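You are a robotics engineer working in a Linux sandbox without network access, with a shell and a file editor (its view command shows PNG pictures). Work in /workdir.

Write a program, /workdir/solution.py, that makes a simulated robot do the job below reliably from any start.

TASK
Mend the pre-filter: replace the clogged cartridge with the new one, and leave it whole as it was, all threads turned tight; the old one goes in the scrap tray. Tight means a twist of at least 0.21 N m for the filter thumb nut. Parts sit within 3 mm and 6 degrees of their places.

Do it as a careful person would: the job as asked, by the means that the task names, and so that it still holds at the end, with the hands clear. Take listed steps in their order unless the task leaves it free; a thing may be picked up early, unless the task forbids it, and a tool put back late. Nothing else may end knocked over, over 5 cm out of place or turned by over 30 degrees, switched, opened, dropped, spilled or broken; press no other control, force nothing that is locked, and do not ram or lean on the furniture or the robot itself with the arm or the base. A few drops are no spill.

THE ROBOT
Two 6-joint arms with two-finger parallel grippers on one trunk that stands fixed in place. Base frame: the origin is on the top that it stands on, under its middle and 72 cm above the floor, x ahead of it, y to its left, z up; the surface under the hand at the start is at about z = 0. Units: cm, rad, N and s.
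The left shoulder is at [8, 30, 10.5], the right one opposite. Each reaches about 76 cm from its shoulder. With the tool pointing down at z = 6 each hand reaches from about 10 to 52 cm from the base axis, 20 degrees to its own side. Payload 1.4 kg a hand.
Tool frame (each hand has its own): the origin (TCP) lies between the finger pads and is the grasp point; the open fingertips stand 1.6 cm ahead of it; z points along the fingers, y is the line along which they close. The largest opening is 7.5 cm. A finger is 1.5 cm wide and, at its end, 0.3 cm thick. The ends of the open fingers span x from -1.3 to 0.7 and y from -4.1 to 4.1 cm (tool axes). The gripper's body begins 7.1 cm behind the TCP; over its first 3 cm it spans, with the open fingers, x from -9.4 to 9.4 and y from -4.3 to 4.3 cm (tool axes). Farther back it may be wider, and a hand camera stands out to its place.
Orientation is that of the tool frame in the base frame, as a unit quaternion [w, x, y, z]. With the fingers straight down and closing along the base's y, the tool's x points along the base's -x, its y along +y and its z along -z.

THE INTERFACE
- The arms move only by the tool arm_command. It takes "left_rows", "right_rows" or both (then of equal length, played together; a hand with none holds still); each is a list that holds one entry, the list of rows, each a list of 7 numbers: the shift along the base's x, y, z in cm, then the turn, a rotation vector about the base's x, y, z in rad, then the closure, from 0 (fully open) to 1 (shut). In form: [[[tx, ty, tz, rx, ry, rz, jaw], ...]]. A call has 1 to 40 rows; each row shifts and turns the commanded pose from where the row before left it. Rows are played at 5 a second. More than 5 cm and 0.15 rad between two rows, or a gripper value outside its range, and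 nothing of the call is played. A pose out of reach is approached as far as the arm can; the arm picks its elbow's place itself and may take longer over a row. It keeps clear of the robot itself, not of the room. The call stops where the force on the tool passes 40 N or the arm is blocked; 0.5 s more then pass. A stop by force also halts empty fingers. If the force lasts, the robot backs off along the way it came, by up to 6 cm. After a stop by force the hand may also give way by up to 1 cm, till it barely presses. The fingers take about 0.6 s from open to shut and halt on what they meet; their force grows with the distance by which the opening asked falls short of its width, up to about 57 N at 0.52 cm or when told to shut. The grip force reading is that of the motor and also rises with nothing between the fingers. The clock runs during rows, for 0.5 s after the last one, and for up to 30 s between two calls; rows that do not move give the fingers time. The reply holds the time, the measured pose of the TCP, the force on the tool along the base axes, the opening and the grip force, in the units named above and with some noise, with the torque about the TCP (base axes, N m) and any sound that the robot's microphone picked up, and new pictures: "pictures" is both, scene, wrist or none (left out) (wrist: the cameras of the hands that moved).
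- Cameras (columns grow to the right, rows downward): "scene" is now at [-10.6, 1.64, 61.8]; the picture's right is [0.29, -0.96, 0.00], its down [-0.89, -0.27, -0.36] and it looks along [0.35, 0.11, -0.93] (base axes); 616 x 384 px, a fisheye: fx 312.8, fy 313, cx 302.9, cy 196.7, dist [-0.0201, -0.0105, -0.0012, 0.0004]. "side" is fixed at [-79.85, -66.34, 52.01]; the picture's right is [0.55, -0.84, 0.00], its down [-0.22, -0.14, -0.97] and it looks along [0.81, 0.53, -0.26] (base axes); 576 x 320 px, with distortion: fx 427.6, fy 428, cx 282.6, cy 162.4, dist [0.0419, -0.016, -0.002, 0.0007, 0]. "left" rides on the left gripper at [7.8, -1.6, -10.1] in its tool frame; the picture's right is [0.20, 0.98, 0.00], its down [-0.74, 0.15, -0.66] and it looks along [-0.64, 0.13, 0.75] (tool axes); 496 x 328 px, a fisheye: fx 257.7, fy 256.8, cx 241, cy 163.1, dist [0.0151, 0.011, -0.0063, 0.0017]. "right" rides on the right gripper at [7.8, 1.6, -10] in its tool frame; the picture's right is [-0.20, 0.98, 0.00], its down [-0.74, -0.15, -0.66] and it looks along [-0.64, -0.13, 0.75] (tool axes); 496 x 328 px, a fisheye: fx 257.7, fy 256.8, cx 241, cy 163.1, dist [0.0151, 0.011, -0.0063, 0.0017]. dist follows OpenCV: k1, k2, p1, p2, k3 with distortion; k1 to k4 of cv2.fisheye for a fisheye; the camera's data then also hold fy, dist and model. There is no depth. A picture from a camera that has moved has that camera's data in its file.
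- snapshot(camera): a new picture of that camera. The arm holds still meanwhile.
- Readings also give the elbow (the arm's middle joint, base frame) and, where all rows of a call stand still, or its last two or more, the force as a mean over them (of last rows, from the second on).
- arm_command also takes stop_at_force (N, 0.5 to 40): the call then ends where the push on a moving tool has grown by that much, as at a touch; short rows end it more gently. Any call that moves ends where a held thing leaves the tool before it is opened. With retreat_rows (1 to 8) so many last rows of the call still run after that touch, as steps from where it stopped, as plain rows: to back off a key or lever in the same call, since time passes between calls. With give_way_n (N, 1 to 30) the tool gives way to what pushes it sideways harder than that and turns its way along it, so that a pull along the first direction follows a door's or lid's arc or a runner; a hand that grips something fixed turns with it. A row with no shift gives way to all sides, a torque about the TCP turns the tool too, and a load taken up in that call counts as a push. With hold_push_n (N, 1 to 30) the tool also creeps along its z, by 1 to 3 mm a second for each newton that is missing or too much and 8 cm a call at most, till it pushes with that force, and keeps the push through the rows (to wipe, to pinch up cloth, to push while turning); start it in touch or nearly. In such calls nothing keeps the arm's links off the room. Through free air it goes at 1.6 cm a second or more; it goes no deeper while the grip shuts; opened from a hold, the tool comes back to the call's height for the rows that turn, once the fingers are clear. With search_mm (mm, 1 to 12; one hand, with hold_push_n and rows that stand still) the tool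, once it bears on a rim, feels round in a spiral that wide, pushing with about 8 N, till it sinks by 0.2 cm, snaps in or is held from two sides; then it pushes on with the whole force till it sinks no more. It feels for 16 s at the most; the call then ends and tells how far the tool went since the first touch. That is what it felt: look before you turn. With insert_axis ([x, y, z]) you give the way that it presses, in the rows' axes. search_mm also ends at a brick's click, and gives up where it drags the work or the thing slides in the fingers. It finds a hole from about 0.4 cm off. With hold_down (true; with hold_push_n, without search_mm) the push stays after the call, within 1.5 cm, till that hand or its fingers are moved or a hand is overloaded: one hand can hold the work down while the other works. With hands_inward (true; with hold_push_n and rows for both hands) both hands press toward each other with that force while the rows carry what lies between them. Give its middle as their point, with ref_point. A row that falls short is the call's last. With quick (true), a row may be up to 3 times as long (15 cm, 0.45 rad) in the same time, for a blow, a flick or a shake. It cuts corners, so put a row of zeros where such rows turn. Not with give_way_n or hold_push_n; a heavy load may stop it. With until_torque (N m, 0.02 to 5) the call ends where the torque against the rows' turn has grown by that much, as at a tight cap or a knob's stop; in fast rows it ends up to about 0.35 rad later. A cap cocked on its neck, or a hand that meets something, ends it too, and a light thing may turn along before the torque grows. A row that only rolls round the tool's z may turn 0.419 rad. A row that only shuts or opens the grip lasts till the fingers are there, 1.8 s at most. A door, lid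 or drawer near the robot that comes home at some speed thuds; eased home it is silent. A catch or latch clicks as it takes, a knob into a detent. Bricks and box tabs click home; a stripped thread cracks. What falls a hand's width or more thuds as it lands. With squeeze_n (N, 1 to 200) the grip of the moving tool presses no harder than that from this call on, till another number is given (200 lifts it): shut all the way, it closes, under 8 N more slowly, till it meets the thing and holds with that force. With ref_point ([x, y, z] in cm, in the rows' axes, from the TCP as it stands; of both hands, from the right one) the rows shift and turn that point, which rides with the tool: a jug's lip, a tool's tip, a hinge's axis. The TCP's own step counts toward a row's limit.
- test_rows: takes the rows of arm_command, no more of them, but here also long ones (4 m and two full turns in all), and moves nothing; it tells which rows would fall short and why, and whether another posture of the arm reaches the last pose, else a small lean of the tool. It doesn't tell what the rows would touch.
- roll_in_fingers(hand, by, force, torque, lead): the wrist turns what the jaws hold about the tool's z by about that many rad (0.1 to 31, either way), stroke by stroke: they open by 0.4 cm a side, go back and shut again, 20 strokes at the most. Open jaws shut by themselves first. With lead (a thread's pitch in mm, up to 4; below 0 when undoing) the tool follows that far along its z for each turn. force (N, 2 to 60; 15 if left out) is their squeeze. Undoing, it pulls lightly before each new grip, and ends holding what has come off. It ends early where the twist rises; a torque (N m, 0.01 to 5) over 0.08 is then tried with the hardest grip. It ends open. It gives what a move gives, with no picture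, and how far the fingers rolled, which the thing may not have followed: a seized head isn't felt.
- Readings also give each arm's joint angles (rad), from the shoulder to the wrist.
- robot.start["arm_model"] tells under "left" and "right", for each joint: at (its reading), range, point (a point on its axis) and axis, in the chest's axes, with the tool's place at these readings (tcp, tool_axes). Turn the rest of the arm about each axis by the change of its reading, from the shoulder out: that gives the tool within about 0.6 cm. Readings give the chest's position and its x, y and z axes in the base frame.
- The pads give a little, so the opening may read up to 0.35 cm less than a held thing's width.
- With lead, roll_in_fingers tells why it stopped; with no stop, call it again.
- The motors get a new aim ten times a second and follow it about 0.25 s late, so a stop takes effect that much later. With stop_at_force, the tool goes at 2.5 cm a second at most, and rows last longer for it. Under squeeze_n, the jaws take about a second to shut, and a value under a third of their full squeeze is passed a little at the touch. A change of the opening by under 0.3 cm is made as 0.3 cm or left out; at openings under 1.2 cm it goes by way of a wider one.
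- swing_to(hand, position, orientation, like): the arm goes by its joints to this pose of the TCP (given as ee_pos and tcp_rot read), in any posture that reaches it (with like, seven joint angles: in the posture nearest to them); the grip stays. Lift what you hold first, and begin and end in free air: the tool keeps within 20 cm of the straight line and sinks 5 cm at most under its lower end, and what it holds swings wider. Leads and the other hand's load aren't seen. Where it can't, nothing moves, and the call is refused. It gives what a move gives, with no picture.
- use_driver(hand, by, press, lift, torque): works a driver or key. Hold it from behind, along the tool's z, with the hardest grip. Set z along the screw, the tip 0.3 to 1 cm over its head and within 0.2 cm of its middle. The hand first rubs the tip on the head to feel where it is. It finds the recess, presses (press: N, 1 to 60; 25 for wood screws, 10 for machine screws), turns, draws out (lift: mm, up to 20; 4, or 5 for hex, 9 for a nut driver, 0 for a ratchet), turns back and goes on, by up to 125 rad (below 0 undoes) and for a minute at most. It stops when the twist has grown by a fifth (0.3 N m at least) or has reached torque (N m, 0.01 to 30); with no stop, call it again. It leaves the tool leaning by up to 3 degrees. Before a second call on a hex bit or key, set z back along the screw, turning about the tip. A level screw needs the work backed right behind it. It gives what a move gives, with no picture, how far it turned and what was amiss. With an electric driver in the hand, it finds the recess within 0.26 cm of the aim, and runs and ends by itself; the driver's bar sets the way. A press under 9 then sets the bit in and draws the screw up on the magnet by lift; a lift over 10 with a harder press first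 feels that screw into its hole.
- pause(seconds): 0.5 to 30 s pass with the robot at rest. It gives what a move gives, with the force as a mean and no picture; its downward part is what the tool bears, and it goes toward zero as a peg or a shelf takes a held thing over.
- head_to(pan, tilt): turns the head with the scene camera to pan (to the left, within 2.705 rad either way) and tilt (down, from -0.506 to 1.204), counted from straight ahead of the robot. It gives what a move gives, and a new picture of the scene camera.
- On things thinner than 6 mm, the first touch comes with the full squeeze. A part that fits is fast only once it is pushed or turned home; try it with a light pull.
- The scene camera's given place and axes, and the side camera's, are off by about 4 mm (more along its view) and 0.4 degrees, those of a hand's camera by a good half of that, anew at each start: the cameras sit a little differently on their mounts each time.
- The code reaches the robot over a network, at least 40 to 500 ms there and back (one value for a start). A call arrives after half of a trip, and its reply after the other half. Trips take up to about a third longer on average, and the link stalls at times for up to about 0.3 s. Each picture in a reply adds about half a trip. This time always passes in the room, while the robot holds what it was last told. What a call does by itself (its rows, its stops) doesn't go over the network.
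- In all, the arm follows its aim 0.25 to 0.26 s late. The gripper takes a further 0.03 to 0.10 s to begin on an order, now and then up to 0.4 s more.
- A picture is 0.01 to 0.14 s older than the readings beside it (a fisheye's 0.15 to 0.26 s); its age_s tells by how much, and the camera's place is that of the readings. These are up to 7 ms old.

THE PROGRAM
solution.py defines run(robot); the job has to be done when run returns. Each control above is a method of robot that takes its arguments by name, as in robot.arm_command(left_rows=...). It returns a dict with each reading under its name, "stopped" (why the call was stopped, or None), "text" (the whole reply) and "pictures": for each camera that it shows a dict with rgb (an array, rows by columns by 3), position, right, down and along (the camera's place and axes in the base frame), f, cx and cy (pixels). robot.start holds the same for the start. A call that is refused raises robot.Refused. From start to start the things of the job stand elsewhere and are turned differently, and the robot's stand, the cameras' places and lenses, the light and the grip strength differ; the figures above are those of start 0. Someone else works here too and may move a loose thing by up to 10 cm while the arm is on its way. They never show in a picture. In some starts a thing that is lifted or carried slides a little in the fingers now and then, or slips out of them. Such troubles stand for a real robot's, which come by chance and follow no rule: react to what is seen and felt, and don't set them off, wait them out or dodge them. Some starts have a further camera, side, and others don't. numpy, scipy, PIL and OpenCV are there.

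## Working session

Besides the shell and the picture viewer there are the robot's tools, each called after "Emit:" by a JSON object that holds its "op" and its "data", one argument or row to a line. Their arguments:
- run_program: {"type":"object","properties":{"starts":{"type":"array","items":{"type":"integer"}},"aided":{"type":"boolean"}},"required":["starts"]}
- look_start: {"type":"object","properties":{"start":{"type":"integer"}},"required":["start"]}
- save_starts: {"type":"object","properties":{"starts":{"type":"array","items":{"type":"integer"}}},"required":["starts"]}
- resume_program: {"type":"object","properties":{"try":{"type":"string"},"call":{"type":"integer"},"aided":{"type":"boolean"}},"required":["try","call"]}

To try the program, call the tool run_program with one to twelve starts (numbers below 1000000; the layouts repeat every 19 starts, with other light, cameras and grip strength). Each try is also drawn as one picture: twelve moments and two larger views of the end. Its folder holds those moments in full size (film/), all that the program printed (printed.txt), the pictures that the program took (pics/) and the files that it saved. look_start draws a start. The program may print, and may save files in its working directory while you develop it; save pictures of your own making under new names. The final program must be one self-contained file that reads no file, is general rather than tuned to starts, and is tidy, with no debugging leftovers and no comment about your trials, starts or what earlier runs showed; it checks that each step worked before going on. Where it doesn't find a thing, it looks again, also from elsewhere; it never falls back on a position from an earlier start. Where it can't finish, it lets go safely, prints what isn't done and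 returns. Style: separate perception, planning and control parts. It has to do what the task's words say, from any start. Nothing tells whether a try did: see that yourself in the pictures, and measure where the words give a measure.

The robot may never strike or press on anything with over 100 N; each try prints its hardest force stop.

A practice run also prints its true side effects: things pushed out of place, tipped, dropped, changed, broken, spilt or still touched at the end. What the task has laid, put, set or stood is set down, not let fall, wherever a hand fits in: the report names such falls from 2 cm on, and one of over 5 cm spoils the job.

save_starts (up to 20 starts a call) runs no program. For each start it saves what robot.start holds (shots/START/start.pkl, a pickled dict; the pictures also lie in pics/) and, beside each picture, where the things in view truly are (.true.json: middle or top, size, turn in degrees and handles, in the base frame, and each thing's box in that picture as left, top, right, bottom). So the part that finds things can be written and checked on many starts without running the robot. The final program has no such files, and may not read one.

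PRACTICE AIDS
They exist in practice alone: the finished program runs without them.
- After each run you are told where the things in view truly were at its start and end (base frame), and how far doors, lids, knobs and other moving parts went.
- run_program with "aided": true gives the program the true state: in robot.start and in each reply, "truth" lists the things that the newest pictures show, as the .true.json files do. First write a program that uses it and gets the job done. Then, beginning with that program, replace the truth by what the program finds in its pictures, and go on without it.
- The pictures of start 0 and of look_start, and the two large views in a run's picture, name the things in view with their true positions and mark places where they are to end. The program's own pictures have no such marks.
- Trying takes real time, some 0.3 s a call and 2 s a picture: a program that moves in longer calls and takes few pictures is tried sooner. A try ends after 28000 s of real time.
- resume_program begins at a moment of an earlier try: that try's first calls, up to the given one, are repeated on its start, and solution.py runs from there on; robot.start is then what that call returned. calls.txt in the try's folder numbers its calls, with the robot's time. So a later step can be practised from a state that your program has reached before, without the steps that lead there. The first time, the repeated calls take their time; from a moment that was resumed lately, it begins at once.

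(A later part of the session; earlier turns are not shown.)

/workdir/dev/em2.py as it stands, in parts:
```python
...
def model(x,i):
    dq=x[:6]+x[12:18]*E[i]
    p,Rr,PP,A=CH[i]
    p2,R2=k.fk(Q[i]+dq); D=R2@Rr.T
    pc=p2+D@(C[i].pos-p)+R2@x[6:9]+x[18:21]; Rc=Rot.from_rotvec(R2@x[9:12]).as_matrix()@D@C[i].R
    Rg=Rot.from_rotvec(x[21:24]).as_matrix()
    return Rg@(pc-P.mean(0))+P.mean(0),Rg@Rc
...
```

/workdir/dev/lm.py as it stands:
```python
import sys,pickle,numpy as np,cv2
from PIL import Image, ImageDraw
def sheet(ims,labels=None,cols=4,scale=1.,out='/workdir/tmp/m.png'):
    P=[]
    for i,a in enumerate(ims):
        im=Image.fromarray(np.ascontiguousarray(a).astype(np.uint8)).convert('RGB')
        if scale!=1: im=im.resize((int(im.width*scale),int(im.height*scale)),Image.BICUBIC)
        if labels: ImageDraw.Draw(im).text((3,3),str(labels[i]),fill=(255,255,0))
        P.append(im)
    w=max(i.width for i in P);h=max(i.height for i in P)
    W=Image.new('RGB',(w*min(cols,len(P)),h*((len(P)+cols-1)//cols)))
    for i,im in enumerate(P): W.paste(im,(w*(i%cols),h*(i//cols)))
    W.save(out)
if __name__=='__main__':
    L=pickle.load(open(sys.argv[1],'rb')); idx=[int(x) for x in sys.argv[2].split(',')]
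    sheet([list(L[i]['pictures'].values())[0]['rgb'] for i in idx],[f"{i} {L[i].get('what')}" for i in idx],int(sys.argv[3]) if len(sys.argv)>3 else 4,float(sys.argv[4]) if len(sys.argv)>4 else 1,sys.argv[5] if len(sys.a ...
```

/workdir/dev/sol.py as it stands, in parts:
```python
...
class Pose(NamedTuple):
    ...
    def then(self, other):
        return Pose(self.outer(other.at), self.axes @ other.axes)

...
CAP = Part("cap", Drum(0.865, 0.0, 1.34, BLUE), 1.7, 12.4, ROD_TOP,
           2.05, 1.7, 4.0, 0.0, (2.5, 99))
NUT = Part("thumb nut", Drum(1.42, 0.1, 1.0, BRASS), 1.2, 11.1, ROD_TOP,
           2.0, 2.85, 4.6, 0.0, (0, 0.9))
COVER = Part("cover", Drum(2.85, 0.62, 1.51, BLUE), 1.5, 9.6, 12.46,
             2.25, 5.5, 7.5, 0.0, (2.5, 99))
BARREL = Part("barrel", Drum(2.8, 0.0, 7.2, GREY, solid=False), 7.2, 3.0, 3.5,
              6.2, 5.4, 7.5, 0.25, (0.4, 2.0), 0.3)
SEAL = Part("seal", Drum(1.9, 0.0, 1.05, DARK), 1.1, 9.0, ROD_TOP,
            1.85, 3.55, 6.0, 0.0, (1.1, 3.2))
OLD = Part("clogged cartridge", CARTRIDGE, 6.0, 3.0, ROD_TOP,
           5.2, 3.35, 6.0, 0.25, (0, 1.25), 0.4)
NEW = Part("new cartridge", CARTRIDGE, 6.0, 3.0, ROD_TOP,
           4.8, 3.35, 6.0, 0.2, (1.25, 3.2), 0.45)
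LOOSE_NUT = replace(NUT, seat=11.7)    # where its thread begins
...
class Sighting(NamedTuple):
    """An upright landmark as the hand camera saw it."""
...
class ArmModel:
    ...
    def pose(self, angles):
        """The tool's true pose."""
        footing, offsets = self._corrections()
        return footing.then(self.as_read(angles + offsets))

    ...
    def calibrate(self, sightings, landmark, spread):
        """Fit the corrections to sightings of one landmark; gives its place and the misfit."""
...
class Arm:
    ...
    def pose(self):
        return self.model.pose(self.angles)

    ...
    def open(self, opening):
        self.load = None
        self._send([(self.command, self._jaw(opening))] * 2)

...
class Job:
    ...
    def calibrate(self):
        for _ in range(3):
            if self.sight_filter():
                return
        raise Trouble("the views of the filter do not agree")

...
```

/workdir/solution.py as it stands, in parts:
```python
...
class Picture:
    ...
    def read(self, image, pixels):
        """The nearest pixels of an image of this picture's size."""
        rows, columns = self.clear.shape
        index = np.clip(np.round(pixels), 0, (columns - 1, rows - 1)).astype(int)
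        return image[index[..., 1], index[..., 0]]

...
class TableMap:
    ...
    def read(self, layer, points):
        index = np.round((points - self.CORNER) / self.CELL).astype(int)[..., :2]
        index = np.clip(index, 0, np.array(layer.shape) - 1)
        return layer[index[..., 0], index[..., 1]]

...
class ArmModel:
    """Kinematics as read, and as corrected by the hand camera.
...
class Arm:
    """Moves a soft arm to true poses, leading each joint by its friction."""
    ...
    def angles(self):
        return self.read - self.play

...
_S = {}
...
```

View /workdir/tmp/m.png

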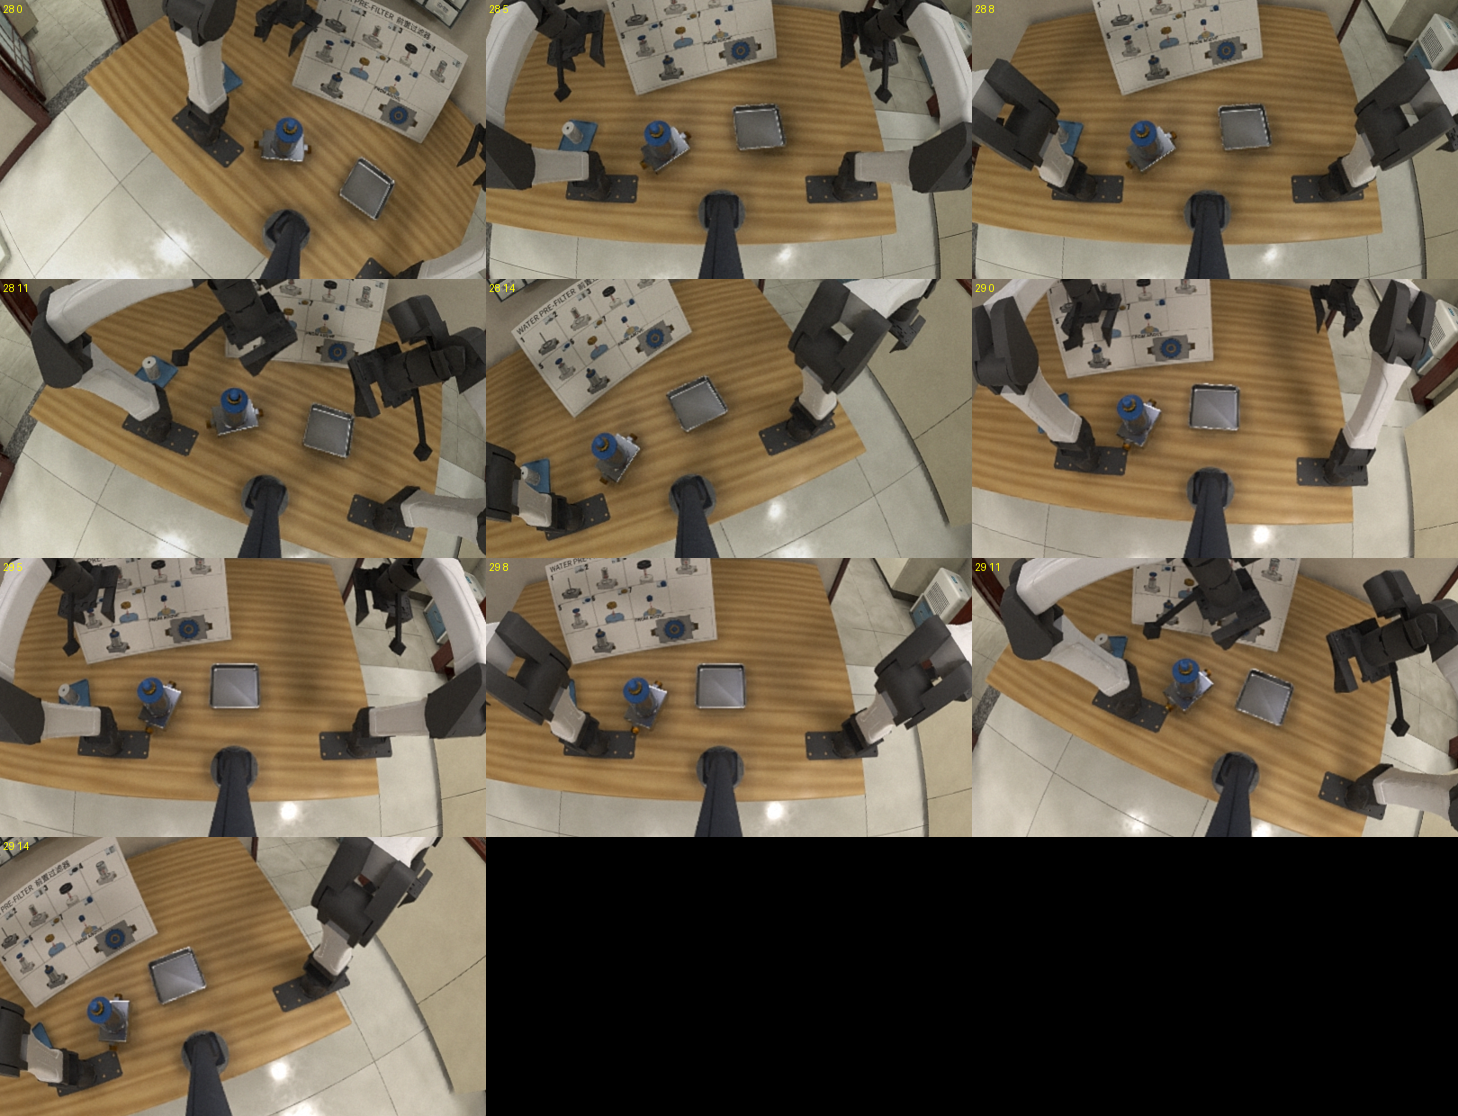

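```bash
cd /workdir; for s in 19 23 25 26 37; do echo "##### $s"; sed -n '/mount new/,$p' runs/014_start$s/printed.txt | grep "==\|measure_grasp\|feel\|locate_filter\|release" | sed 's/ t=[0-9.]*//; s/-> None//; s/  */ /g' | cut -c1-150; done; grep -l search_mm dev/*.py
```

```text
##### 19
== #221 mount new cartridge
 #236 locate_filter [14.26 8.34 0. ] true [14.1 8.5 0. ]
 #239 measure_grasp [0.7 0.01 4.55] w 3.51 vs truth(rel) [1.58 1.02 0.71] mm tilt 1
 #255 feel [14.19 8.48 18.15] -10.85 1.20 -> True moved [ 0.2 -0.79 -104.86] F [0.1, 0.8, 6.2] w 3.51
 #258 release -> [14.28 8.24 3.06] 
== #259 mount seal
 #273 locate_filter [14.31 8.46 0. ] true [14.1 8.5 0. ]
 #276 measure_grasp [-0.69 0.03 1.9 ] w 3.36 vs truth(rel) [ 0.63 -1.75 -1.63] mm tilt 2
 #282 feel [14.02 9.11 15.44] -4.85 1.20 -> False moved [ 0.71 -2.29 -46.41] F [0.7, -4.0, 2.9] w 3.35
 #285 release -> [14.38 8.22 8.92] 
== #286 mount barrel
== #323 leave 
##### 23
== #224 mount new cartridge
 #235 locate_filter [24.11 31.98 0. ] true [24. 31.3 0. ]
 #238 measure_grasp [ 0.86 -0.02 4.83] w 3.33 vs truth(rel) [-3.47 -3.82 0.44] mm tilt 1
 #241 feel [24. 31.95 18.46] -10.85 1.20 -> True moved [-1.26 -1.03 -4.31] F [1.0, 1.4, 8.3] w 3.33
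 #248 feel [23.85 31.95 18.46] -10.85 1.20 -> True moved [-0.6 -0.67 -4.35] F [1.4, 0.1, 6.8] w 3.3
 #255 feel [24.18 31.98 18.46] -10.85 1.20 -> True moved [-1.01 -0.52 -4.61] F [1.0, -1.2, 6.9] w 3.3
 #262 feel [23.82 32.01 18.46] -10.85 1.20 -> True moved [-1.51 -0.24 -4.29] F [-0.1, 1.1, 9.3] w 3.3
 #269 feel [23.97 32.07 18.46] -10.85 1.20 -> True moved [-2.19 -1.25 -4.51] F [0.8, -0.4, 7.6] w 3.3
 #276 feel [24.09 32.1 18.46] -10.85 1.20 -> True moved [-1.53 -0.23 -4.57] F [1.2, 0.2, 7.4] w 3.3
 #285 feel [23.76 31.86 18.46] -10.85 1.20 -> True moved [ -1.72 -0.89 -24.34] F [1.0, -1.4, 7.8] w 3.3
 #299 feel [24. 31.95 16.48] -8.87 1.20 -> True moved [ -2.44 -2.15 -84.77] F [-1.1, -1.9, 5.9] w 3.3
 #302 release -> [23.84 31.72 3.09] 
== #303 mount seal
 #317 locate_filter [23.66 31.61 0. ] true [24. 31.3 0. ]
 #320 measure_grasp [-0.27 0.03 2.04] w 3.42 vs truth(rel) [ 3.03 1.06 -1.86] mm tilt 0
 #325 feel [23.38 31.54 15.59] -4.85 1.20 -> True moved [-0.2 -0.24 -6.64] F [2.5, 0.0, 4.9] w 3.42
 #328 feel [23.23 31.54 15.59] -4.85 1.20 -> True moved [-0.58 -0.26 -7.33] F [2.0, -0.2, 13.7] w 3.42
 #335 feel [23.56 31.6 15.59] -4.85 1.20 -> False moved [ 0.59 -0.23 -47.27] F [0.7, -1.5, 4.2] w 3.42
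 #338 release -> [23.91 31.65 8.82] 
== #339 mount barrel
== #369 leave 
##### 25
== #223 mount new cartridge
 #237 locate_filter [ 9.85 14.24 0. ] true [ 9.6 14.1 0. ]
 #240 measure_grasp [ 0.93 -0. 4.78] w 3.28 vs truth(rel) [0.75 0.91 1.42] mm tilt 1
 #251 feel [ 9.83 14.24 18.42] -10.85 1.20 -> True moved [ -0.23 -0.05 -104.76] F [0.9, 1.2, 7.7] w 3.28
 #254 release -> [ 9.83 14.23 3.07] 
== #255 mount seal
 #269 locate_filter [ 9.8 14.24 0. ] true [ 9.6 14.1 0. ]
 #272 measure_grasp [-0.03 0.06 2. ] w 3.49 vs truth(rel) [ 1.78 -0.52 -3.27] mm tilt 0
 #275 feel [ 9.73 14.27 15.55] -4.85 1.20 -> True moved [-0.44 0.66 -7.87] F [0.4, -2.4, 13.9] w 3.49
 #283 feel [ 9.73 14.12 15.55] -4.85 1.20 -> True moved [-0.67 0.24 -7.88] F [1.2, -1.5, 14.8] w 3.49
 #289 feel [ 9.67 14.42 15.55] -4.85 1.20 -> True moved [-0.09 0.12 -8. ] F [0.5, -2.3, 17.3] w 3.49
 #296 feel [ 9.58 14.3 15.55] -4.85 1.20 -> True moved [-0.27 0.67 -7.89] F [0.6, -1.9, 12.7] w 3.49
 #303 feel [ 9.82 14.06 15.55] -4.85 1.20 -> True moved [ 0.03 1.3 -8.02] F [1.0, -2.5, 13.4] w 3.49
 #311 feel [ 9.67 14.03 15.55] -4.85 1.20 -> True moved [ 0.28 0.58 -7.6 ] F [3.0, -1.7, 14.2] w 3.49
 #317 feel [ 9.88 14.36 15.55] -4.85 1.20 -> True moved [-0.37 1.07 -7.9 ] F [0.6, -2.1, 11.4] w 3.49
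 #320 feel [ 9.64 14.54 15.55] -4.85 1.20 -> True moved [-0.36 0.89 -7.95] F [0.3, -1.9, 11.7] w 3.49
 #327 feel [ 9.61 14.06 15.55] -4.85 1.20 -> True moved [-0.91 1.23 -7.8 ] F [1.1, -0.8, 15.4] w 3.49
 #332 feel [ 9.79 13.94 15.55] -4.85 1.20 -> True moved [-0.96 1.43 -8.16] F [1.7, -2.6, 17.1] w 3.49
 #340 feel [ 9.97 14.21 15.55] -4.85 1.20 -> True moved [-0.41 1.18 -7.84] F [-0.4, -2.2, 12.3] w 3.49
 #348 feel [ 9.52 14.45 15.55] -4.85 1.20 -> True moved [-0.82 1.24 -8.13] F [0.4, -2.2, 16.0] w 3.49
 #352 feel [ 9.94 14.15 15.55] -4.85 1.20 -> True moved [-0.56 0.75 -7.93] F [0.0, -2.6, 12.5] w 3.49
 #355 feel [ 9.82 14.57 15.55] -4.85 1.20 -> True moved [-0.47 1.04 -8.15] F [-0.6, -2.5, 13.4] w 3.49
== #356 leave 
 #363 feel [13.85 -0.98 3.4 ] -3.20 0.40 -> True moved [ -0.86 -0.46 -15.87] F [0.5, -1.3, 5.3] w 3.49
 #366 release -> [13.84 -1.06 -0.19] 
##### 26
== #247 mount new cartridge
 #263 locate_filter [18.79 -4.47 0. ] true [18.2 -4.3 0. ]
 #266 measure_grasp [1.26 0.02 4.27] w 3.28 vs truth(rel) [-0.02 1.13 -0.24] mm tilt 1
 #277 feel [18.87 -4.4 18. ] -10.85 1.20 -> True moved [ -0.92 -0.22 -49.1 ] F [0.2, 0.1, 5.0] w 3.28
 #288 feel [18.81 -4.49 13.54] -6.39 1.20 -> False moved [ -0.22 0.55 -60.72] F [0.2, -0.4, 6.7] w 3.28
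 #291 release -> [18.73 -4.45 3.02] 
== #292 mount seal
 #304 locate_filter [18.74 -4.62 0. ] true [18.2 -4.3 0. ]
 #307 measure_grasp [-0.15 -0.04 1.99] w 3.32 vs truth(rel) [ 1.13 -0.43 -1.5 ] mm tilt 1
 #316 feel [18.6 -4.49 15.54] -4.85 1.20 -> False moved [ 0.87 0.59 -46.8 ] F [1.9, 1.7, 2.9] w 3.32
 #319 release -> [18.84 -4.55 8.87] 
== #320 mount barrel
 #332 locate_filter [18.76 -4.39 0. ] true [18.2 -4.3 0. ]
 #335 measure_grasp [ 1.34 -0.06 5.97] w 5.4 vs truth(rel) [ 1.44 0.76 -2.07] mm tilt 1
 #343 feel [18.55 -4.6 10.06] -1.25 1.20 -> True moved [-0.95 0.43 -4.61] F [-0.6, -0.3, 10.4] w 5.4
 #351 feel [18.58 -4.54 10.06] -1.25 1.20 -> True moved [-1.1 0.1 -4.84] F [0.6, 1.3, 10.7] w 5.39
 #359 feel [18.64 -4.6 10.06] -1.25 1.20 -> True moved [-1.85 -0.28 -5. ] F [0.1, 1.1, 11.3] w 5.39
 #367 feel [18.64 -4.63 10.06] -1.25 1.20 -> True moved [-0.66 0.15 -4.53] F [1.1, 0.2, 10.2] w 5.39
 #370 feel [18.67 -4.45 10.06] -1.25 1.20 -> True moved [-0.58 -0.92 -5.05] F [0.5, 1.3, 11.0] w 5.39
 #378 feel [18.52 -4.81 10.06] -1.25 1.20 -> True moved [-0.7 -0.5 -5.04] F [1.2, 0.5, 11.7] w 5.38
 #381 release -> [18.65 -4.67 3.44] 
== #382 mount cover
 #396 locate_filter [18.78 -4.46 0. ] true [18.2 -4.3 0. ]
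 #399 measure_grasp [ 0.23 -0.01 2.28] w 5.68 vs truth(rel) [-0.74 -0.64 0.22] mm tilt 0
 #408 feel [18.78 -4.44 15.2 ] -3.61 1.20 -> True moved [ -0.85 -1.26 -18.79] F [1.3, 3.4, 9.6] w 5.68
 #415 feel [18.87 -4.35 13.78] -2.18 1.20 -> True moved [-1.13 -1.28 -4.61] F [1.8, 3.6, 6.0] w 5.68
 #422 feel [18.75 -4.62 13.78] -2.18 1.20 -> True moved [-0.12 0.69 -4.4 ] F [1.9, 3.2, 5.1] w 5.68
 #429 feel [18.87 -4.26 13.78] -2.18 1.20 -> True moved [-1.22 -2.04 -4.62] F [2.2, 2.3, 4.9] w 5.68
 #436 feel [18.9 -4.26 13.78] -2.18 1.20 -> True moved [-1.53 -2.05 -4.64] F [1.2, 2.6, 5.2] w 5.68
 #443 feel [18.9 -4.26 13.78] -2.18 1.20 -> True moved [-1.42 -1.85 -4.6 ] F [2.5, 2.7, 4.8] w 5.68
 #450 feel [18.9 -4.23 13.78] -2.18 1.20 -> True moved [-1.99 -1.85 -4.52] F [2.5, 2.7, 4.5] w 5.68
 #457 feel [18.9 -4.23 13.78] -2.18 1.20 -> True moved [-1.88 -1.65 -4.86] F [1.2, 2.5, 4.5] w 5.68
 #464 feel [18.9 -4.23 13.78] -2.18 1.20 -> True moved [-1.69 -1.86 -5.07] F [1.1, 0.9, 8.9] w 5.68
 #471 feel [18.9 -4.23 13.78] -2.18 1.20 -> True moved [-1.79 -2.06 -4.91] F [2.2, 3.0, 5.7] w 5.68
 #478 feel [18.93 -4.26 13.78] -2.18 1.20 -> True moved [-1.81 -1.84 -4.73] F [0.2, 3.3, 5.2] w 5.68
 #485 feel [18.93 -4.23 13.78] -2.18 1.20 -> True moved [-1.64 -1.92 -4.87] F [1.5, 2.9, 4.9] w 5.68
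 #492 feel [18.93 -4.23 13.78] -2.18 1.20 -> True moved [-1.78 -2.03 -4.55] F [2.1, 2.8, 3.9] w 5.68
 #499 feel [18.93 -4.23 13.78] -2.18 1.20 -> True moved [-1.79 -2.06 -4.97] F [1.5, 3.0, 4.4] w 5.68
== #500 leave 
 #507 feel [ 32.91 -45.38 3.69] -3.20 0.40 -> True moved [ 0.49 0.51 -13.63] F [1.0, -0.5, 7.0] w 5.68
 #510 release -> [ 32.95 -45.34 0.04] 
##### 37
== #224 mount new cartridge
 #237 locate_filter [13.23 10.54 0. ] true [13.2 10.5 0. ]
 #240 measure_grasp [0.86 0. 4.85] w 3.35 vs truth(rel) [0.54 2.96 0.66] mm tilt 1
 #247 feel [13.19 10.62 18.47] -10.85 1.20 -> True moved [-0.22 -0.08 -4.53] F [-0.1, -1.8, 7.0] w 3.35
 #253 feel [13.28 10.5 18.47] -10.85 1.20 -> True moved [-0.29 0.05 -4.26] F [0.4, -0.6, 7.1] w 3.35
 #266 feel [13.19 10.77 18.47] -10.85 1.20 -> True moved [ -0. -0.97 -104.68] F [-0.4, -1.8, 6.9] w 3.35
 #269 release -> [13.24 10.6 3.08] 
== #270 mount seal
 #282 locate_filter [13.19 10.91 0. ] true [13.2 10.5 0. ]
 #285 measure_grasp [-0.26 0.01 2.06] w 3.52 vs truth(rel) [ 1.48 -2.21 -1.71] mm tilt 0
 #292 feel [13.07 11.2 15.6 ] -4.85 1.20 -> True moved [-0.6 -0.58 -6.38] F [-0.2, -2.9, 5.2] w 3.52
 #299 feel [13.13 11.23 15.6 ] -4.85 1.20 -> True moved [-0.7 -0.16 -6.3 ] F [-0.6, -2.2, 4.9] w 3.52
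 #305 feel [13.16 11.08 15.6 ] -4.85 1.20 -> False moved [ 0.37 -2.15 -46.86] F [-0.2, -1.3, 5.8] w 3.52
 #308 release -> [13.33 10.56 8.87] 
== #309 mount barrel
 #323 locate_filter [13.19 10.65 0. ] true [13.2 10.5 0. ]
 #326 measure_grasp [1.19 0.02 6.22] w 5.47 vs truth(rel) [2.32 0.05 0.67] mm tilt 3
 #334 feel [13.02 10.94 10.28] -1.25 1.20 -> True moved [-0.51 -0.48 -9.19] F [0.8, -0.8, 6.9] w 5.47
 #337 release -> [13.14 10.59 3.03] 
== #338 mount cover
 #349 locate_filter [13.09 10.8 0. ] true [13.2 10.5 0. ]
 #352 measure_grasp [-0.07 0.05 2.27] w 5.45 vs truth(rel) [2.59 0.88 1.69] mm tilt 2
 #356 feel [13.06 10.86 15.18] -3.61 1.20 -> True moved [-0.25 -0.22 -4.09] F [0.2, -2.8, 5.1] w 5.45
 #361 feel [13.15 10.74 15.18] -3.61 1.20 -> True moved [ 0.12 -1.22 -4.1 ] F [0.6, -2.5, 5.4] w 5.45
 #368 feel [13.03 11.01 15.18] -3.61 1.20 -> True moved [-0.35 -0.32 -4.17] F [0.1, -2.8, 6.3] w 5.45
 #378 feel [13.18 10.95 15.18] -3.61 1.20 -> True moved [ 0.17 -1.02 -32.16] F [0.9, -3.9, 3.1] w 5.45
 #381 release -> [13.23 10.77 9.69] 
== #382 mount thumb nut
 #394 locate_filter [13.17 10.82 0. ] true [13.2 10.5 0. ]
 #397 measure_grasp [-0.12 0.01 2.07] w 2.9 vs truth(rel) [ 0.5 -0.06 1.02] mm tilt 2
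 #403 feel [13.12 10.96 15.61] -2.15 1.20 -> True moved [ -0.12 -0.95 -17.87] F [2.5, -1.9, 5.5] w 2.89
 #406 release -> [13.17 10.71 11.76] 
== #407 screw_down 
 #409 locate_filter [13.2 10.82 0. ] true [13.2 10.5 0. ]
== #478 mount cap
 #489 locate_filter [13.19 10.82 0. ] true [13.2 10.5 0. ]
 #492 measure_grasp [-0.13 0.03 1.88] w 1.71 vs truth(rel) [ 1.83 -0.52 -1.06] mm tilt 1
 #500 feel [13.13 10.92 15.43] -1.45 1.20 -> False moved [ 0.11 -0.76 -11.45] F [1.9, -2.7, 4.8] w 1.71
 #506 release -> [13.25 10.71 12.21] 
== #507 check 
 #509 locate_filter [13.23 10.81 0. ] true [13.2 10.5 0. ]
== #510 leave 
dev/exp.py
```

```bash
cd /workdir; grep -n -B12 -A12 search_mm dev/exp.py | cut -c1-220 | head -80; grep -il "spiral\|felt round\|search" runs/0*/printed.txt runs/0*/calls.txt 2>/dev/null
```

```text
31-        A.go(o+(zin+foot-.5)*Z,R,v=.2,learn=False); brief(A.r,name,BASE)
32-        if A.pose()[0][2]-(zin+foot-.5)>.3: 
33-            print('BLOCKED')
34-            if not s.search(name,foot,zin): return False
35-            o=A.pose()[0]*[1,1,0]
36-        if zin-zend>2: A.go(o+(zend+foot+1)*Z,R,v=.6,learn=False); brief(A.r,name,BASE)
37-        A.go(o+(zend+foot-.25)*Z,R,v=.25,learn=False); A.snap('seated '+name); brief(A.r,name,BASE)
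38-        if wopen:
39-            A.grip(wopen,3); brief(A.r,name,BASE); A.go(o+16.3*Z,R); A.snap('after '+name); brief(A.r,name,BASE)
40-        return True
41-    def search(s,name,foot,zin,push=4,mm=5):
42-        A=s.A
43:        A.send([(*A.cmd,A.jaw)]*3,what='search',hold_push_n=push,search_mm=mm,insert_axis=[0,0,-1]); A.show(); brief(A.r,name,BASE)
44-        A.sync()
45-        return A.pose()[0][2]<zin+foot-.15
46-    def save(s): pickle.dump(s.log,open('log.pkl','wb'))
47-def park(robot):
48-    B=Arm(robot,'right',[]); a=-1.2
49-    B.travel(np.array([6+22*np.cos(a),-30+22*np.sin(a),20]),tool(a,.35))
runs/011_start0/printed.txt
```

```bash
cd /workdir; grep -n -i -B4 -A6 "spiral\|felt round\|search" runs/011_start0/printed.txt | cut -c1-420 | head -70; python -c "
import pickle
L=pickle.load(open('runs/011_start0/log.pkl','rb'))
for i,r in enumerate(L):
    if r.get('what')=='search': print(i,r['text'][:500],'...',r['text'][-500:])
"
```

```text
8-       seal [14.3, 8.2, 14.0] -142.0 t1 | base [14.1, 8.5, 6.6] -145.0 t0
9-#206 t=367.0  p [14.16  8.34 14.91] err [ 0.6 -1.6  4.2] [-1.1 -0.3 -0. ] F [0.6, -2.7, 6.1] T [0.03, 0.03, 0.0] w 3.51 gf 8.8
10-       seal [14.3, 8.1, 13.7] -142.0 t1 | base [14.1, 8.5, 6.6] -145.0 t0
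11-BLOCKED
12:#207 t=383.9 search p [14.51  8.32 14.44]  F [-1.6, 0.0, 4.3] T [-0.03, 0.02, 0.05] w 3.45 gf 5.5 the left tool went since the first touch: [0.27, -0.13, -0.46]
13-       seal [14.5, 8.0, 13.5] -137.0 t15 | base [14.1, 8.5, 6.6] -145.0 t0
14-#208 t=384.7 sync p [14.5   8.25 14.44]  F [-0.1, -1.7, 1.9] T [0.02, 0.03, 0.0] w 3.45 gf 5.1
15-#209 t=386.3  p [14.4   8.25 12.82] err [-1.   0.   9.3] [-1.1  0.2 -0.3] F [0.5, 0.6, 5.9] T [0.05, 0.08, -0.03] w 3.45 gf 4.2
16-       seal [14.6, 7.8, 13.2] -142.0 t43 | base [14.1, 8.5, 6.6] -145.0 t0
17-#210 t=388.8  p [14.59  7.83 10.83] err [ 0.9 -4.2  1.9] [-1.3 -0.3 -0.4] F [1.0, 0.6, 1.2] T [0.03, 0.04, -0.05] w 3.45 gf 6.1
18-#211 t=389.6 seated cartridge seal p [14.58  7.82 10.74]  F [-0.2, -0.2, 0.9] T [0.06, 0.04, -0.03] w 3.45 gf 5.5
207 time: 383.9
left_ee_pos: [14.48, 6.89, 14.77]
left_tcp_rot: [0.038, 0.578, 0.815, -0.03]
left_contact_force: [-1.6, 0.0, 4.3]
left_mean force: [-0.26, -0.8, 6.05]
left_ft_torque: [-0.03, 0.02, 0.05]
left_grip_width: 3.45
left_grip_force: 5.5
left_joint angles: [1.218, -0.016, 0.0, 1.738, 1.323, 1.564, -0.016]
left_elbow: [6.5, 28.5, 36.92]
right_ee_pos: [13.54, -50.22, 19.58]
right_tcp_rot: [0.135, 0.556, 0.814, -0.099]
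right_contact_force: [-0.2, -0.5, 0.2]
right_mean force: [0.23, -0.51, 0.29] ...  [-0.2, -0.5, 0.2]
right_mean force: [0.23, -0.51, 0.29]
right_ft_torque: [-0.03, -0.01, 0.0]
right_grip_width: 7.5
right_grip_force: 0.0
right_joint angles: [-1.204, -0.312, 0.0, 1.798, 1.319, 1.581, -0.007]
right_elbow: [3.8, -24.29, 35.6]
left joints allow a turn about the tool's z of: [2.094, -2.269]
the left tool went since the first touch: [0.27, -0.13, -0.46]
chest position: [0.01, -0.01, 10.52]
chest axes: [[1.0, 0.0, 0.0], [0.0, 1.0, 0.0], [0.0, 0.0, 1.0]]
head pan, tilt: [0.295, 1.201]
```

```bash
cd /workdir/dev; cat > v2.py <<'E'
import pickle,sys,cv2
from lm import sheet
ims=[];lab=[]
for s,idx in ((25,(269,272)),(24,(258,261)),(23,(317,320)),(37,(282,285))):
    L=pickle.load(open(f'../runs/014_start{s}/log.pkl','rb'))
    for i in idx:
        r=L[i]; ims.append(cv2.resize(list(r['pictures'].values())[0]['rgb'][30:270,80:380],None,fx=1.3,fy=1.3)); lab.append(f'{s} {i}')
        if s==25: print([ (t['name'],t.get('centre'),t.get('size'),t.get('tilt'),t.get('turn')) for t in r['truth'] if t['name'] in('cartridge seal','water filter base','new cartridge')])
sheet(ims,lab,4,1)
L=pickle.load(open(f'../runs/014_start25/log.pkl','rb'))
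print(L[272]['truth'])
E
python v2.py
```

```text
[('water filter base', [9.6, 14.1, 6.6], [13.9, 7.6, 13.1], 0, None), ('new cartridge', [9.6, 14.1, 6.0], [3.6, 3.6, 6.0], 0, None), ('cartridge seal', [4.5, 14.2, 15.8], [3.8, 3.8, 1.1], 5, None)]
[('water filter base', [9.6, 14.1, 6.6], [13.9, 7.6, 13.1], 0, None), ('new cartridge', [9.6, 14.1, 6.0], [3.6, 3.6, 6.0], 0, None), ('cartridge seal', [9.5, 14.2, 14.4], [3.8, 3.8, 1.1], 0, None)]
[{'name': 'water filter base', 'centre': [9.6, 14.1, 6.6], 'size': [13.9, 7.6, 13.1], 'yaw': -82.0, 'tilt': 0, 'foot_top_z': [0.0, 13.1]}, {'name': 'new cartridge', 'centre': [9.6, 14.1, 6.0], 'size': [3.6, 3.6, 6.0], 'yaw': 170.0, 'tilt': 0, 'foot_top_z': [3.0, 9.0]}, {'name': 'cartridge seal', 'centre': [9.5, 14.2, 14.4], 'size': [3.8, 3.8, 1.1], 'yaw': -88.0, 'tilt': 0, 'foot_top_z': [13.9, 15.0]}, {'name': 'filter barrel', 'centre': [33.3, 35.4, 3.6], 'size': [5.6, 5.6, 7.2], 'yaw': 7.0, 'tilt': 0, 'foot_top_z': [0.0, 7.2]}, {'name': 'filter cover', 'centre': [22.5, 3.7, 0.8], 'size': [5.8, 5.5, 1.5], 'yaw': -63.0, 'tilt': 0, 'foot_top_z': [0.0, 1.5]}, {'name': 'filter thumb nut', 'centre': [32.1, 23.3, 0.6], 'size': [3.0, 3.0, 1.2], 'yaw': -126.0, 'tilt': 0, 'foot_top_z': [0.0, 1.2]}, {'name': 'rod cap', 'centre': [26.6, 14.3, 0.9], 'size': [1.8, 1.8, 1.7], 'yaw': -44.0, 'tilt': 0, 'foot_top_z': [0.0, 1.7]}, {'name': 'clogged cartridge', 'centre': [22.4, -17.8, 3.4], 'size': [3.6, 3.6, 6.0], 'yaw': -105.0, 'tilt': 0, 'foot_top_z': [0.4, 6.4]}, {'name': 'scrap tray', 'top': [23.0, -18.9, 0.4], 'size': [11.0, 11.0], 'yaw': -87.0}, {'name': 'blue cartridge tray', 'centre': [19.8, 29.8, 1.1], 'size': [10.0, 10.0, 2.1], 'yaw': -89.0, 'tilt': 0, 'foot_top_z': [0.0, 2.1]}, {'name': 'scrap tray', 'centre': [23.0, -18.9, 1.3], 'size': [12.0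, 12.0, 2.5], 'yaw': -87.0, 'tilt': 0, 'foot_top_z': [0.0, 2.5]}, {'name': 'water filter leaflet', 'centre': [48.1, -5.1, 13.3], 'size': [42.0, 19.3, 26.5], 'yaw': -92.0, 'tilt': 0, 'foot_top_z': [0.0, 26.5]}]
```

View /workdir/tmp/m.png

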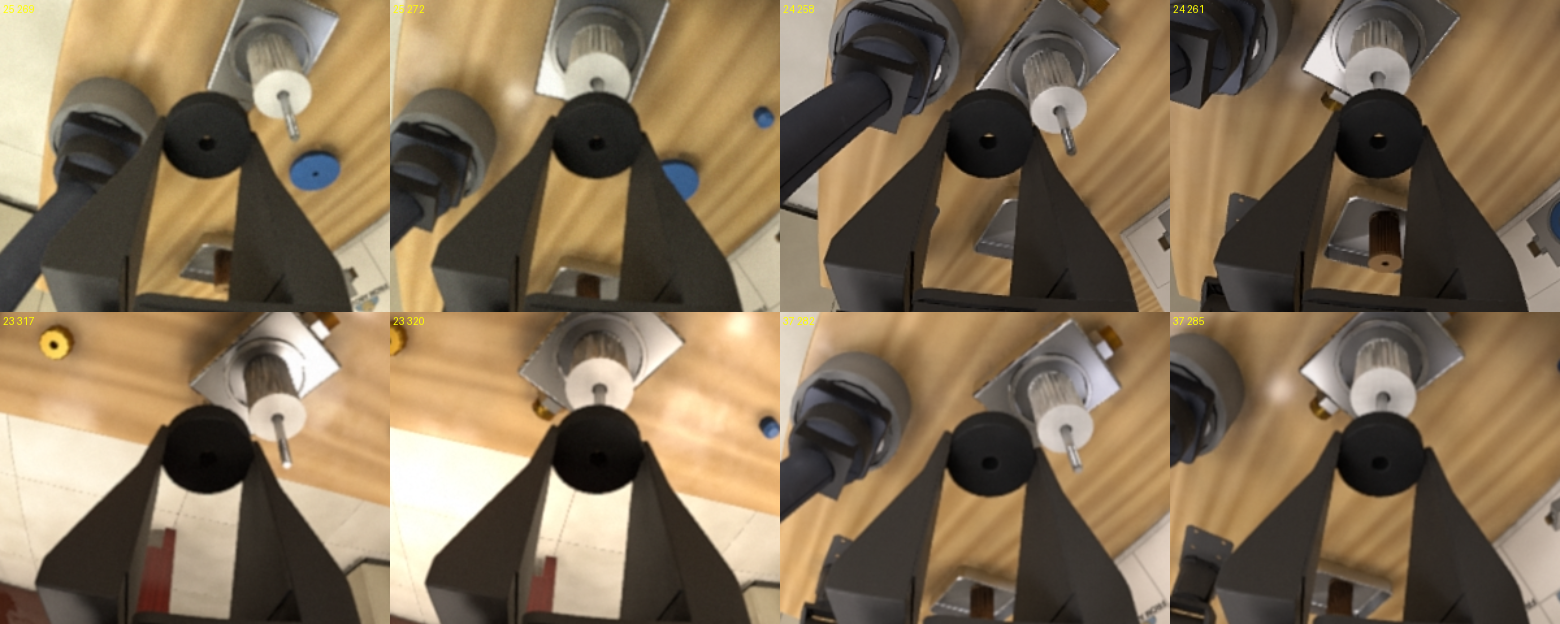

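```bash
cd /workdir/dev; mkdir -p data; cat > dump.py <<'E'
"""Replays logs with the solution that made them and keeps what each picture and touch needs."""
import pickle,sys,io,contextlib,copy,os,importlib.util,numpy as np
run=sys.argv[1]
for st in sys.argv[2:]:
    spec=importlib.util.spec_from_file_location('S',f'/workdir/dev/data/sol_{run}.py'); S=importlib.util.module_from_spec(spec); spec.loader.exec_module(S)
    L=pickle.load(open(f'../runs/{run}_start{st}/log.pkl','rb')); D={'pics':[],'touch':[],'start':L[0],'sight':None,'st':st}
    P=lambda p: None if p is None else (p.at,p.axes)
    def state(j):
        a=j.arm; R=S._S['R']
        return dict(i=len(R.log)-1,angles=a.angles.copy(),read=a.read.copy(),width=a.width,stack=[p.name+('~' if p is S.LOOSE_NUT else '') for p in j.stack],held=j.held and j.held.name,grasp=P(j.grasp),base=P(j.base),loose={k.name:P(v) for k,v in j.loose.items()},
            truth=copy.deepcopy(R.truth),fresh=[t['name'] for t in R.log[-1].get('truth') or []],errors=j.model.errors.copy(),mount=P(j.model.mount),F=a.reply[a.side+'_contact_force'])
    sh=S.Arm.shoot
    def shoot(a):
        d=sh(a); fr=sys._getframe(1); names=[]
        while fr: names.append(fr.f_code.co_name); fr=fr.f_back
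        why=[n for n in names if n in('measure_grasp','locate_part','locate_filter','locate_scrap_tray','sight_filter','sight_gap')]
        fr=sys._getframe(1); part=None
        while fr:
            if fr.f_code.co_name=='locate_part': part=fr.f_locals['part'].name
            fr=fr.f_back
        D['pics'].append(dict(state(S._S['job']),data=d,why=why[0] if why else '',part=part)); return d
    S.Arm.shoot=shoot
    fe=S.Arm.feel
    def feel(a,*x):
        r=fe(a,*x); fr=sys._getframe(1); names=[]
        while fr: names.append(fr.f_code.co_name); fr=fr.f_back
        D['touch'].append(dict(state(S._S['job']),hit=r,why=[n for n in names if n in('set_down','thread_on','unscrew')][0],scrap='discard' in names)); return r
    S.Arm.feel=feel
    ca=S.ArmModel.calibrate
    def cal(m,v,lm,sp): D['sight']=([(s.angles,P(s.pose),s.weight,s.height) for s in v],lm,sp); return ca(m,v,lm,sp)
    S.ArmModel.calibrate=cal
    out=io.StringIO()
    with contextlib.redirect_stdout(out):
        try: S.run(None,old=L)
        except SystemExit: pass
    j=S._S['job']; D['side']=j.arm and j.arm.side; D['wood']=j.arm and j.arm.wood; D['tablewood']=j.table.wood
    print(st,len(D['pics']),len(D['touch']),'mismatch' in out.getvalue(),flush=True)
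    pickle.dump(D,open(f'data/{run}_{st}.pkl','wb'))
E
cp ../solution.py data/sol_014.py; (OMP_NUM_THREADS=1 python dump.py 014 19 20 23 24 25 & OMP_NUM_THREADS=1 python dump.py 014 26 30 34 35 37; wait); du -sh data; df -h /workdir | tail -1
```

```text
19 32 9 False
26 31 32 False
20 15 3 False
30 21 5 False
23 36 18 False
34 15 4 False
35 14 2 False
24 43 31 False
37 40 20 False
25 24 23 False
150M	data
/dev/vda        252G  2.5G   79G   4% /
```

```bash
cd /workdir/dev; cp sol.py data/sol014_plain.py; cat > ds.py <<'E'
import pickle,glob,numpy as np
import sol
from sol import *
np.set_printoptions(linewidth=220,suppress=True,precision=2)
PARTS={p.name:p for p in (CAP,NUT,COVER,BARREL,SEAL,OLD,NEW)}; PARTS['thumb nut~']=LOOSE_NUT
TN={'cap':'rod cap','thumb nut':'filter thumb nut','cover':'filter cover','barrel':'filter barrel','seal':'cartridge seal','clogged cartridge':'clogged cartridge','new cartridge':'new cartridge','base':'water filter base','scrap':'scrap tray'}
def true(e,name):
    x=e['truth'].get(TN[name]); return None if x is None else np.array([*x['centre'][:2],x['foot_top_z'][0]])
def load(pat='*'):
    for f in sorted(glob.glob(f'/workdir/dev/data/{pat}.pkl')): yield pickle.load(open(f,'rb'))
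class FakeRobot:
    def __init__(s,st): s.start=st
def arm_at(D,e,model=None):
    a=D.get('_arm') or Arm(FakeRobot(D['start']),D['side']); D['_arm']=a
    a.read=e['angles']; a.play=np.zeros(6); a.reply={a.side+'_grip_width':e['width']}; a.wood=D['wood']
    if model: a.model=model
    else: a.model.errors=e['errors']; a.model.mount=Pose(*e['mount'])
    return a
def stack(e): return [PARTS[n] for n in e['stack']]
E
cat > c1.py <<'E'
from ds import *
DD=[]
for D in load('014_*'):
    for e in D['pics']: e['data']=None
    DD.append(D)
for sp in ([1,1,1,.025,.025,.025]+[.04]*5,[1,1,1,.008,.008,.025]+[.04]*5,[1,1,1,.003,.003,.025]+[.04]*5,[1,1,.3,.001,.001,.025]+[.04]*5,[.3,.3,.3,.003,.003,.025]+[.04]*5,[.4,.4,.1,.003,.003,.025]+[.03]*5):
    Z=[];XY=[];MF=[]
    for D in DD:
        v,lm,s=D['sight']; v=[Sighting(a,Pose(*p),w,h) for a,p,w,h in v]
        M=ArmModel(D['start'],D['side']); M.SPREAD=np.array(sp); M.mount=Pose(*D['pics'][-1]['mount'])
        place,mf=M.calibrate(v,lm,s); MF.append(mf)
        z=[]
        for t in D['touch']:
            if t['why']=='set_down':
                p=M.pose(t['angles']).then(Pose(*t['grasp'])); z.append(p.at[2]-(.4 if t['scrap'] else 0))
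        Z+=z
        if sp[3] in(.025,.003) and sp[0]==1: print(D['st'],M.errors[:3],np.degrees(M.errors[3:]),f'{mf*10:.2f}',np.array(z)*10)
    print(sp,'z mean/rms mm',np.mean(Z)*10,np.std(Z)*10,'misfit',np.mean(MF)*10)
E
python c1.py
```

```text
19 [ 1.05  0.52 -1.02] [ 0.42 -0.2   0.93 -0.1  -1.73  4.04 -2.09  1.  ] 0.81 [-1.58 -0.94  0.31  6.86  5.39  1.1 ]
20 [-0.55 -0.55  0.01] [-0.65 -0.92 -0.03  0.23 -0.18 -3.15 -0.85  3.38] 0.71 [3.42 4.57]
23 [-0.25 -0.18 -0.28] [ 0.03 -0.65 -0.12  0.01 -0.5   0.14  1.35 -5.05] 0.73 [ 0.13 -0.18  2.23  0.82  0.59 -0.07]
24 [ 0.02  0.09 -0.04] [ 1.47 -0.42  0.08 -0.23 -0.64  0.16  1.41 -1.07] 1.04 [-0.36  2.52  5.7   9.92 14.25 -1.11]
25 [ 0.67  0.12 -0.12] [ 0.01 -0.97  0.43  0.41  0.3   0.28 -0.95 -2.49] 0.57 [-0.7  -0.56 -0.06 -4.87  0.6   1.96 -1.87]
26 [-0.38 -0.55 -0.36] [ 0.04 -0.94  0.1   0.83 -1.37 -1.5   0.48  1.91] 0.68 [0.26 1.8  0.51 0.71 0.82 0.63 0.37]
30 [-1.06  0.48 -0.34] [ 0.64  0.06 -0.87 -0.   -1.76 -3.06  0.14 -3.41] 0.73 [ 0.29  1.74 58.99]
34 [-0.36 -0.29 -0.23] [-0.76 -1.34  0.17  0.8  -1.04 -0.83  0.08  4.99] 0.66 [2.99 4.02 4.46]
35 [ 0.21  0.24 -0.14] [ 0.33 -0.14  0.32 -0.16 -0.3  -0.74  1.38  3.17] 0.74 [-0.35]
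37 [ 0.99  0.13 -0.63] [ 0.72 -0.12  0.76  0.19 -1.09  3.33 -0.46 -6.  ] 1.16 [-2.89 -1.62  1.23  5.32 -2.88 -0.97]
[1, 1, 1, 0.025, 0.025, 0.025, 0.04, 0.04, 0.04, 0.04, 0.04] z mean/rms mm 2.627320789994939 8.934667736124617 misfit 0.7839031328530459
[1, 1, 1, 0.008, 0.008, 0.025, 0.04, 0.04, 0.04, 0.04, 0.04] z mean/rms mm 1.979838938277899 8.71642860174967 misfit 0.7898034542826418
19 [ 0.99  0.45 -1.01] [ 0.09 -0.09  0.86  0.15 -1.67  4.01 -1.88  1.21] 0.86 [-2.4  -2.37 -1.69  4.23  2.7   1.23]
20 [-0.76 -0.37 -0.04] [-0.31 -0.3   0.15 -0.02 -0.33 -3.07 -0.08  4.19] 0.63 [1.34 3.4 ]
23 [-0.33 -0.18 -0.26] [-0.   -0.12 -0.12 -0.51 -0.5   0.14  1.34 -5.07] 0.73 [0.72 0.38 3.48 2.28 3.81 1.34]
24 [-0.12 -0.14 -0.1 ] [ 0.2  -0.17 -0.12  0.89 -0.59  0.15  1.96 -0.54] 1.20 [-2.76 -2.54 -1.84  0.02  3.1  -1.45]
25 [ 0.44  0.09 -0.17] [ 0.03 -0.35  0.28  0.28  0.16  0.4  -0.29 -1.8 ] 0.65 [-2.4  -2.8  -1.23 -7.11  0.41  1.24 -2.04]
26 [-0.59 -0.53 -0.4 ] [-0.07 -0.27  0.3   0.49 -1.56 -1.37  1.08  2.44] 0.82 [-0.94  1.76 -0.25  2.26 -0.6   0.02 -0.45]
30 [-1.08  0.39 -0.35] [ 0.09 -0.04 -0.93  0.52 -1.73 -3.08  0.32 -3.26] 0.77 [-1.08 -0.53 58.25]
34 [-0.7  -0.13 -0.35] [-0.27 -0.48  0.5   0.9  -1.36 -0.61  1.16  6.09] 0.82 [-1.79 -0.85 -0.11]
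35 [ 0.17  0.18 -0.15] [ 0.06 -0.07  0.25  0.03 -0.27 -0.74  1.57  3.34] 0.75 [-1.5]
37 [ 0.94  0.02 -0.64] [ 0.16 -0.09  0.69  0.66 -1.02  3.29 -0.24 -5.7 ] 1.20 [-3.96 -3.83 -2.4   0.57 -3.61 -0.79]
[1, 1, 1, 0.003, 0.003, 0.025, 0.04, 0.04, 0.04, 0.04, 0.04] z mean/rms mm 0.8341946224457881 8.77301426793762 misfit 0.8440985413720672
[1, 1, 0.3, 0.001, 0.001, 0.025, 0.04, 0.04, 0.04, 0.04, 0.04] z mean/rms mm 0.3835998731005851 8.86510678278612 misfit 0.9084189220334387
[0.3, 0.3, 0.3, 0.003, 0.003, 0.025, 0.04, 0.04, 0.04, 0.04, 0.04] z mean/rms mm 1.0301299225495733 8.749338978304332 misfit 0.8536442452949318
[0.4, 0.4, 0.1, 0.003, 0.003, 0.025, 0.03, 0.03, 0.03, 0.03, 0.03] z mean/rms mm 1.2874816145973964 8.70775332051424 misfit 0.8803460382943795
```

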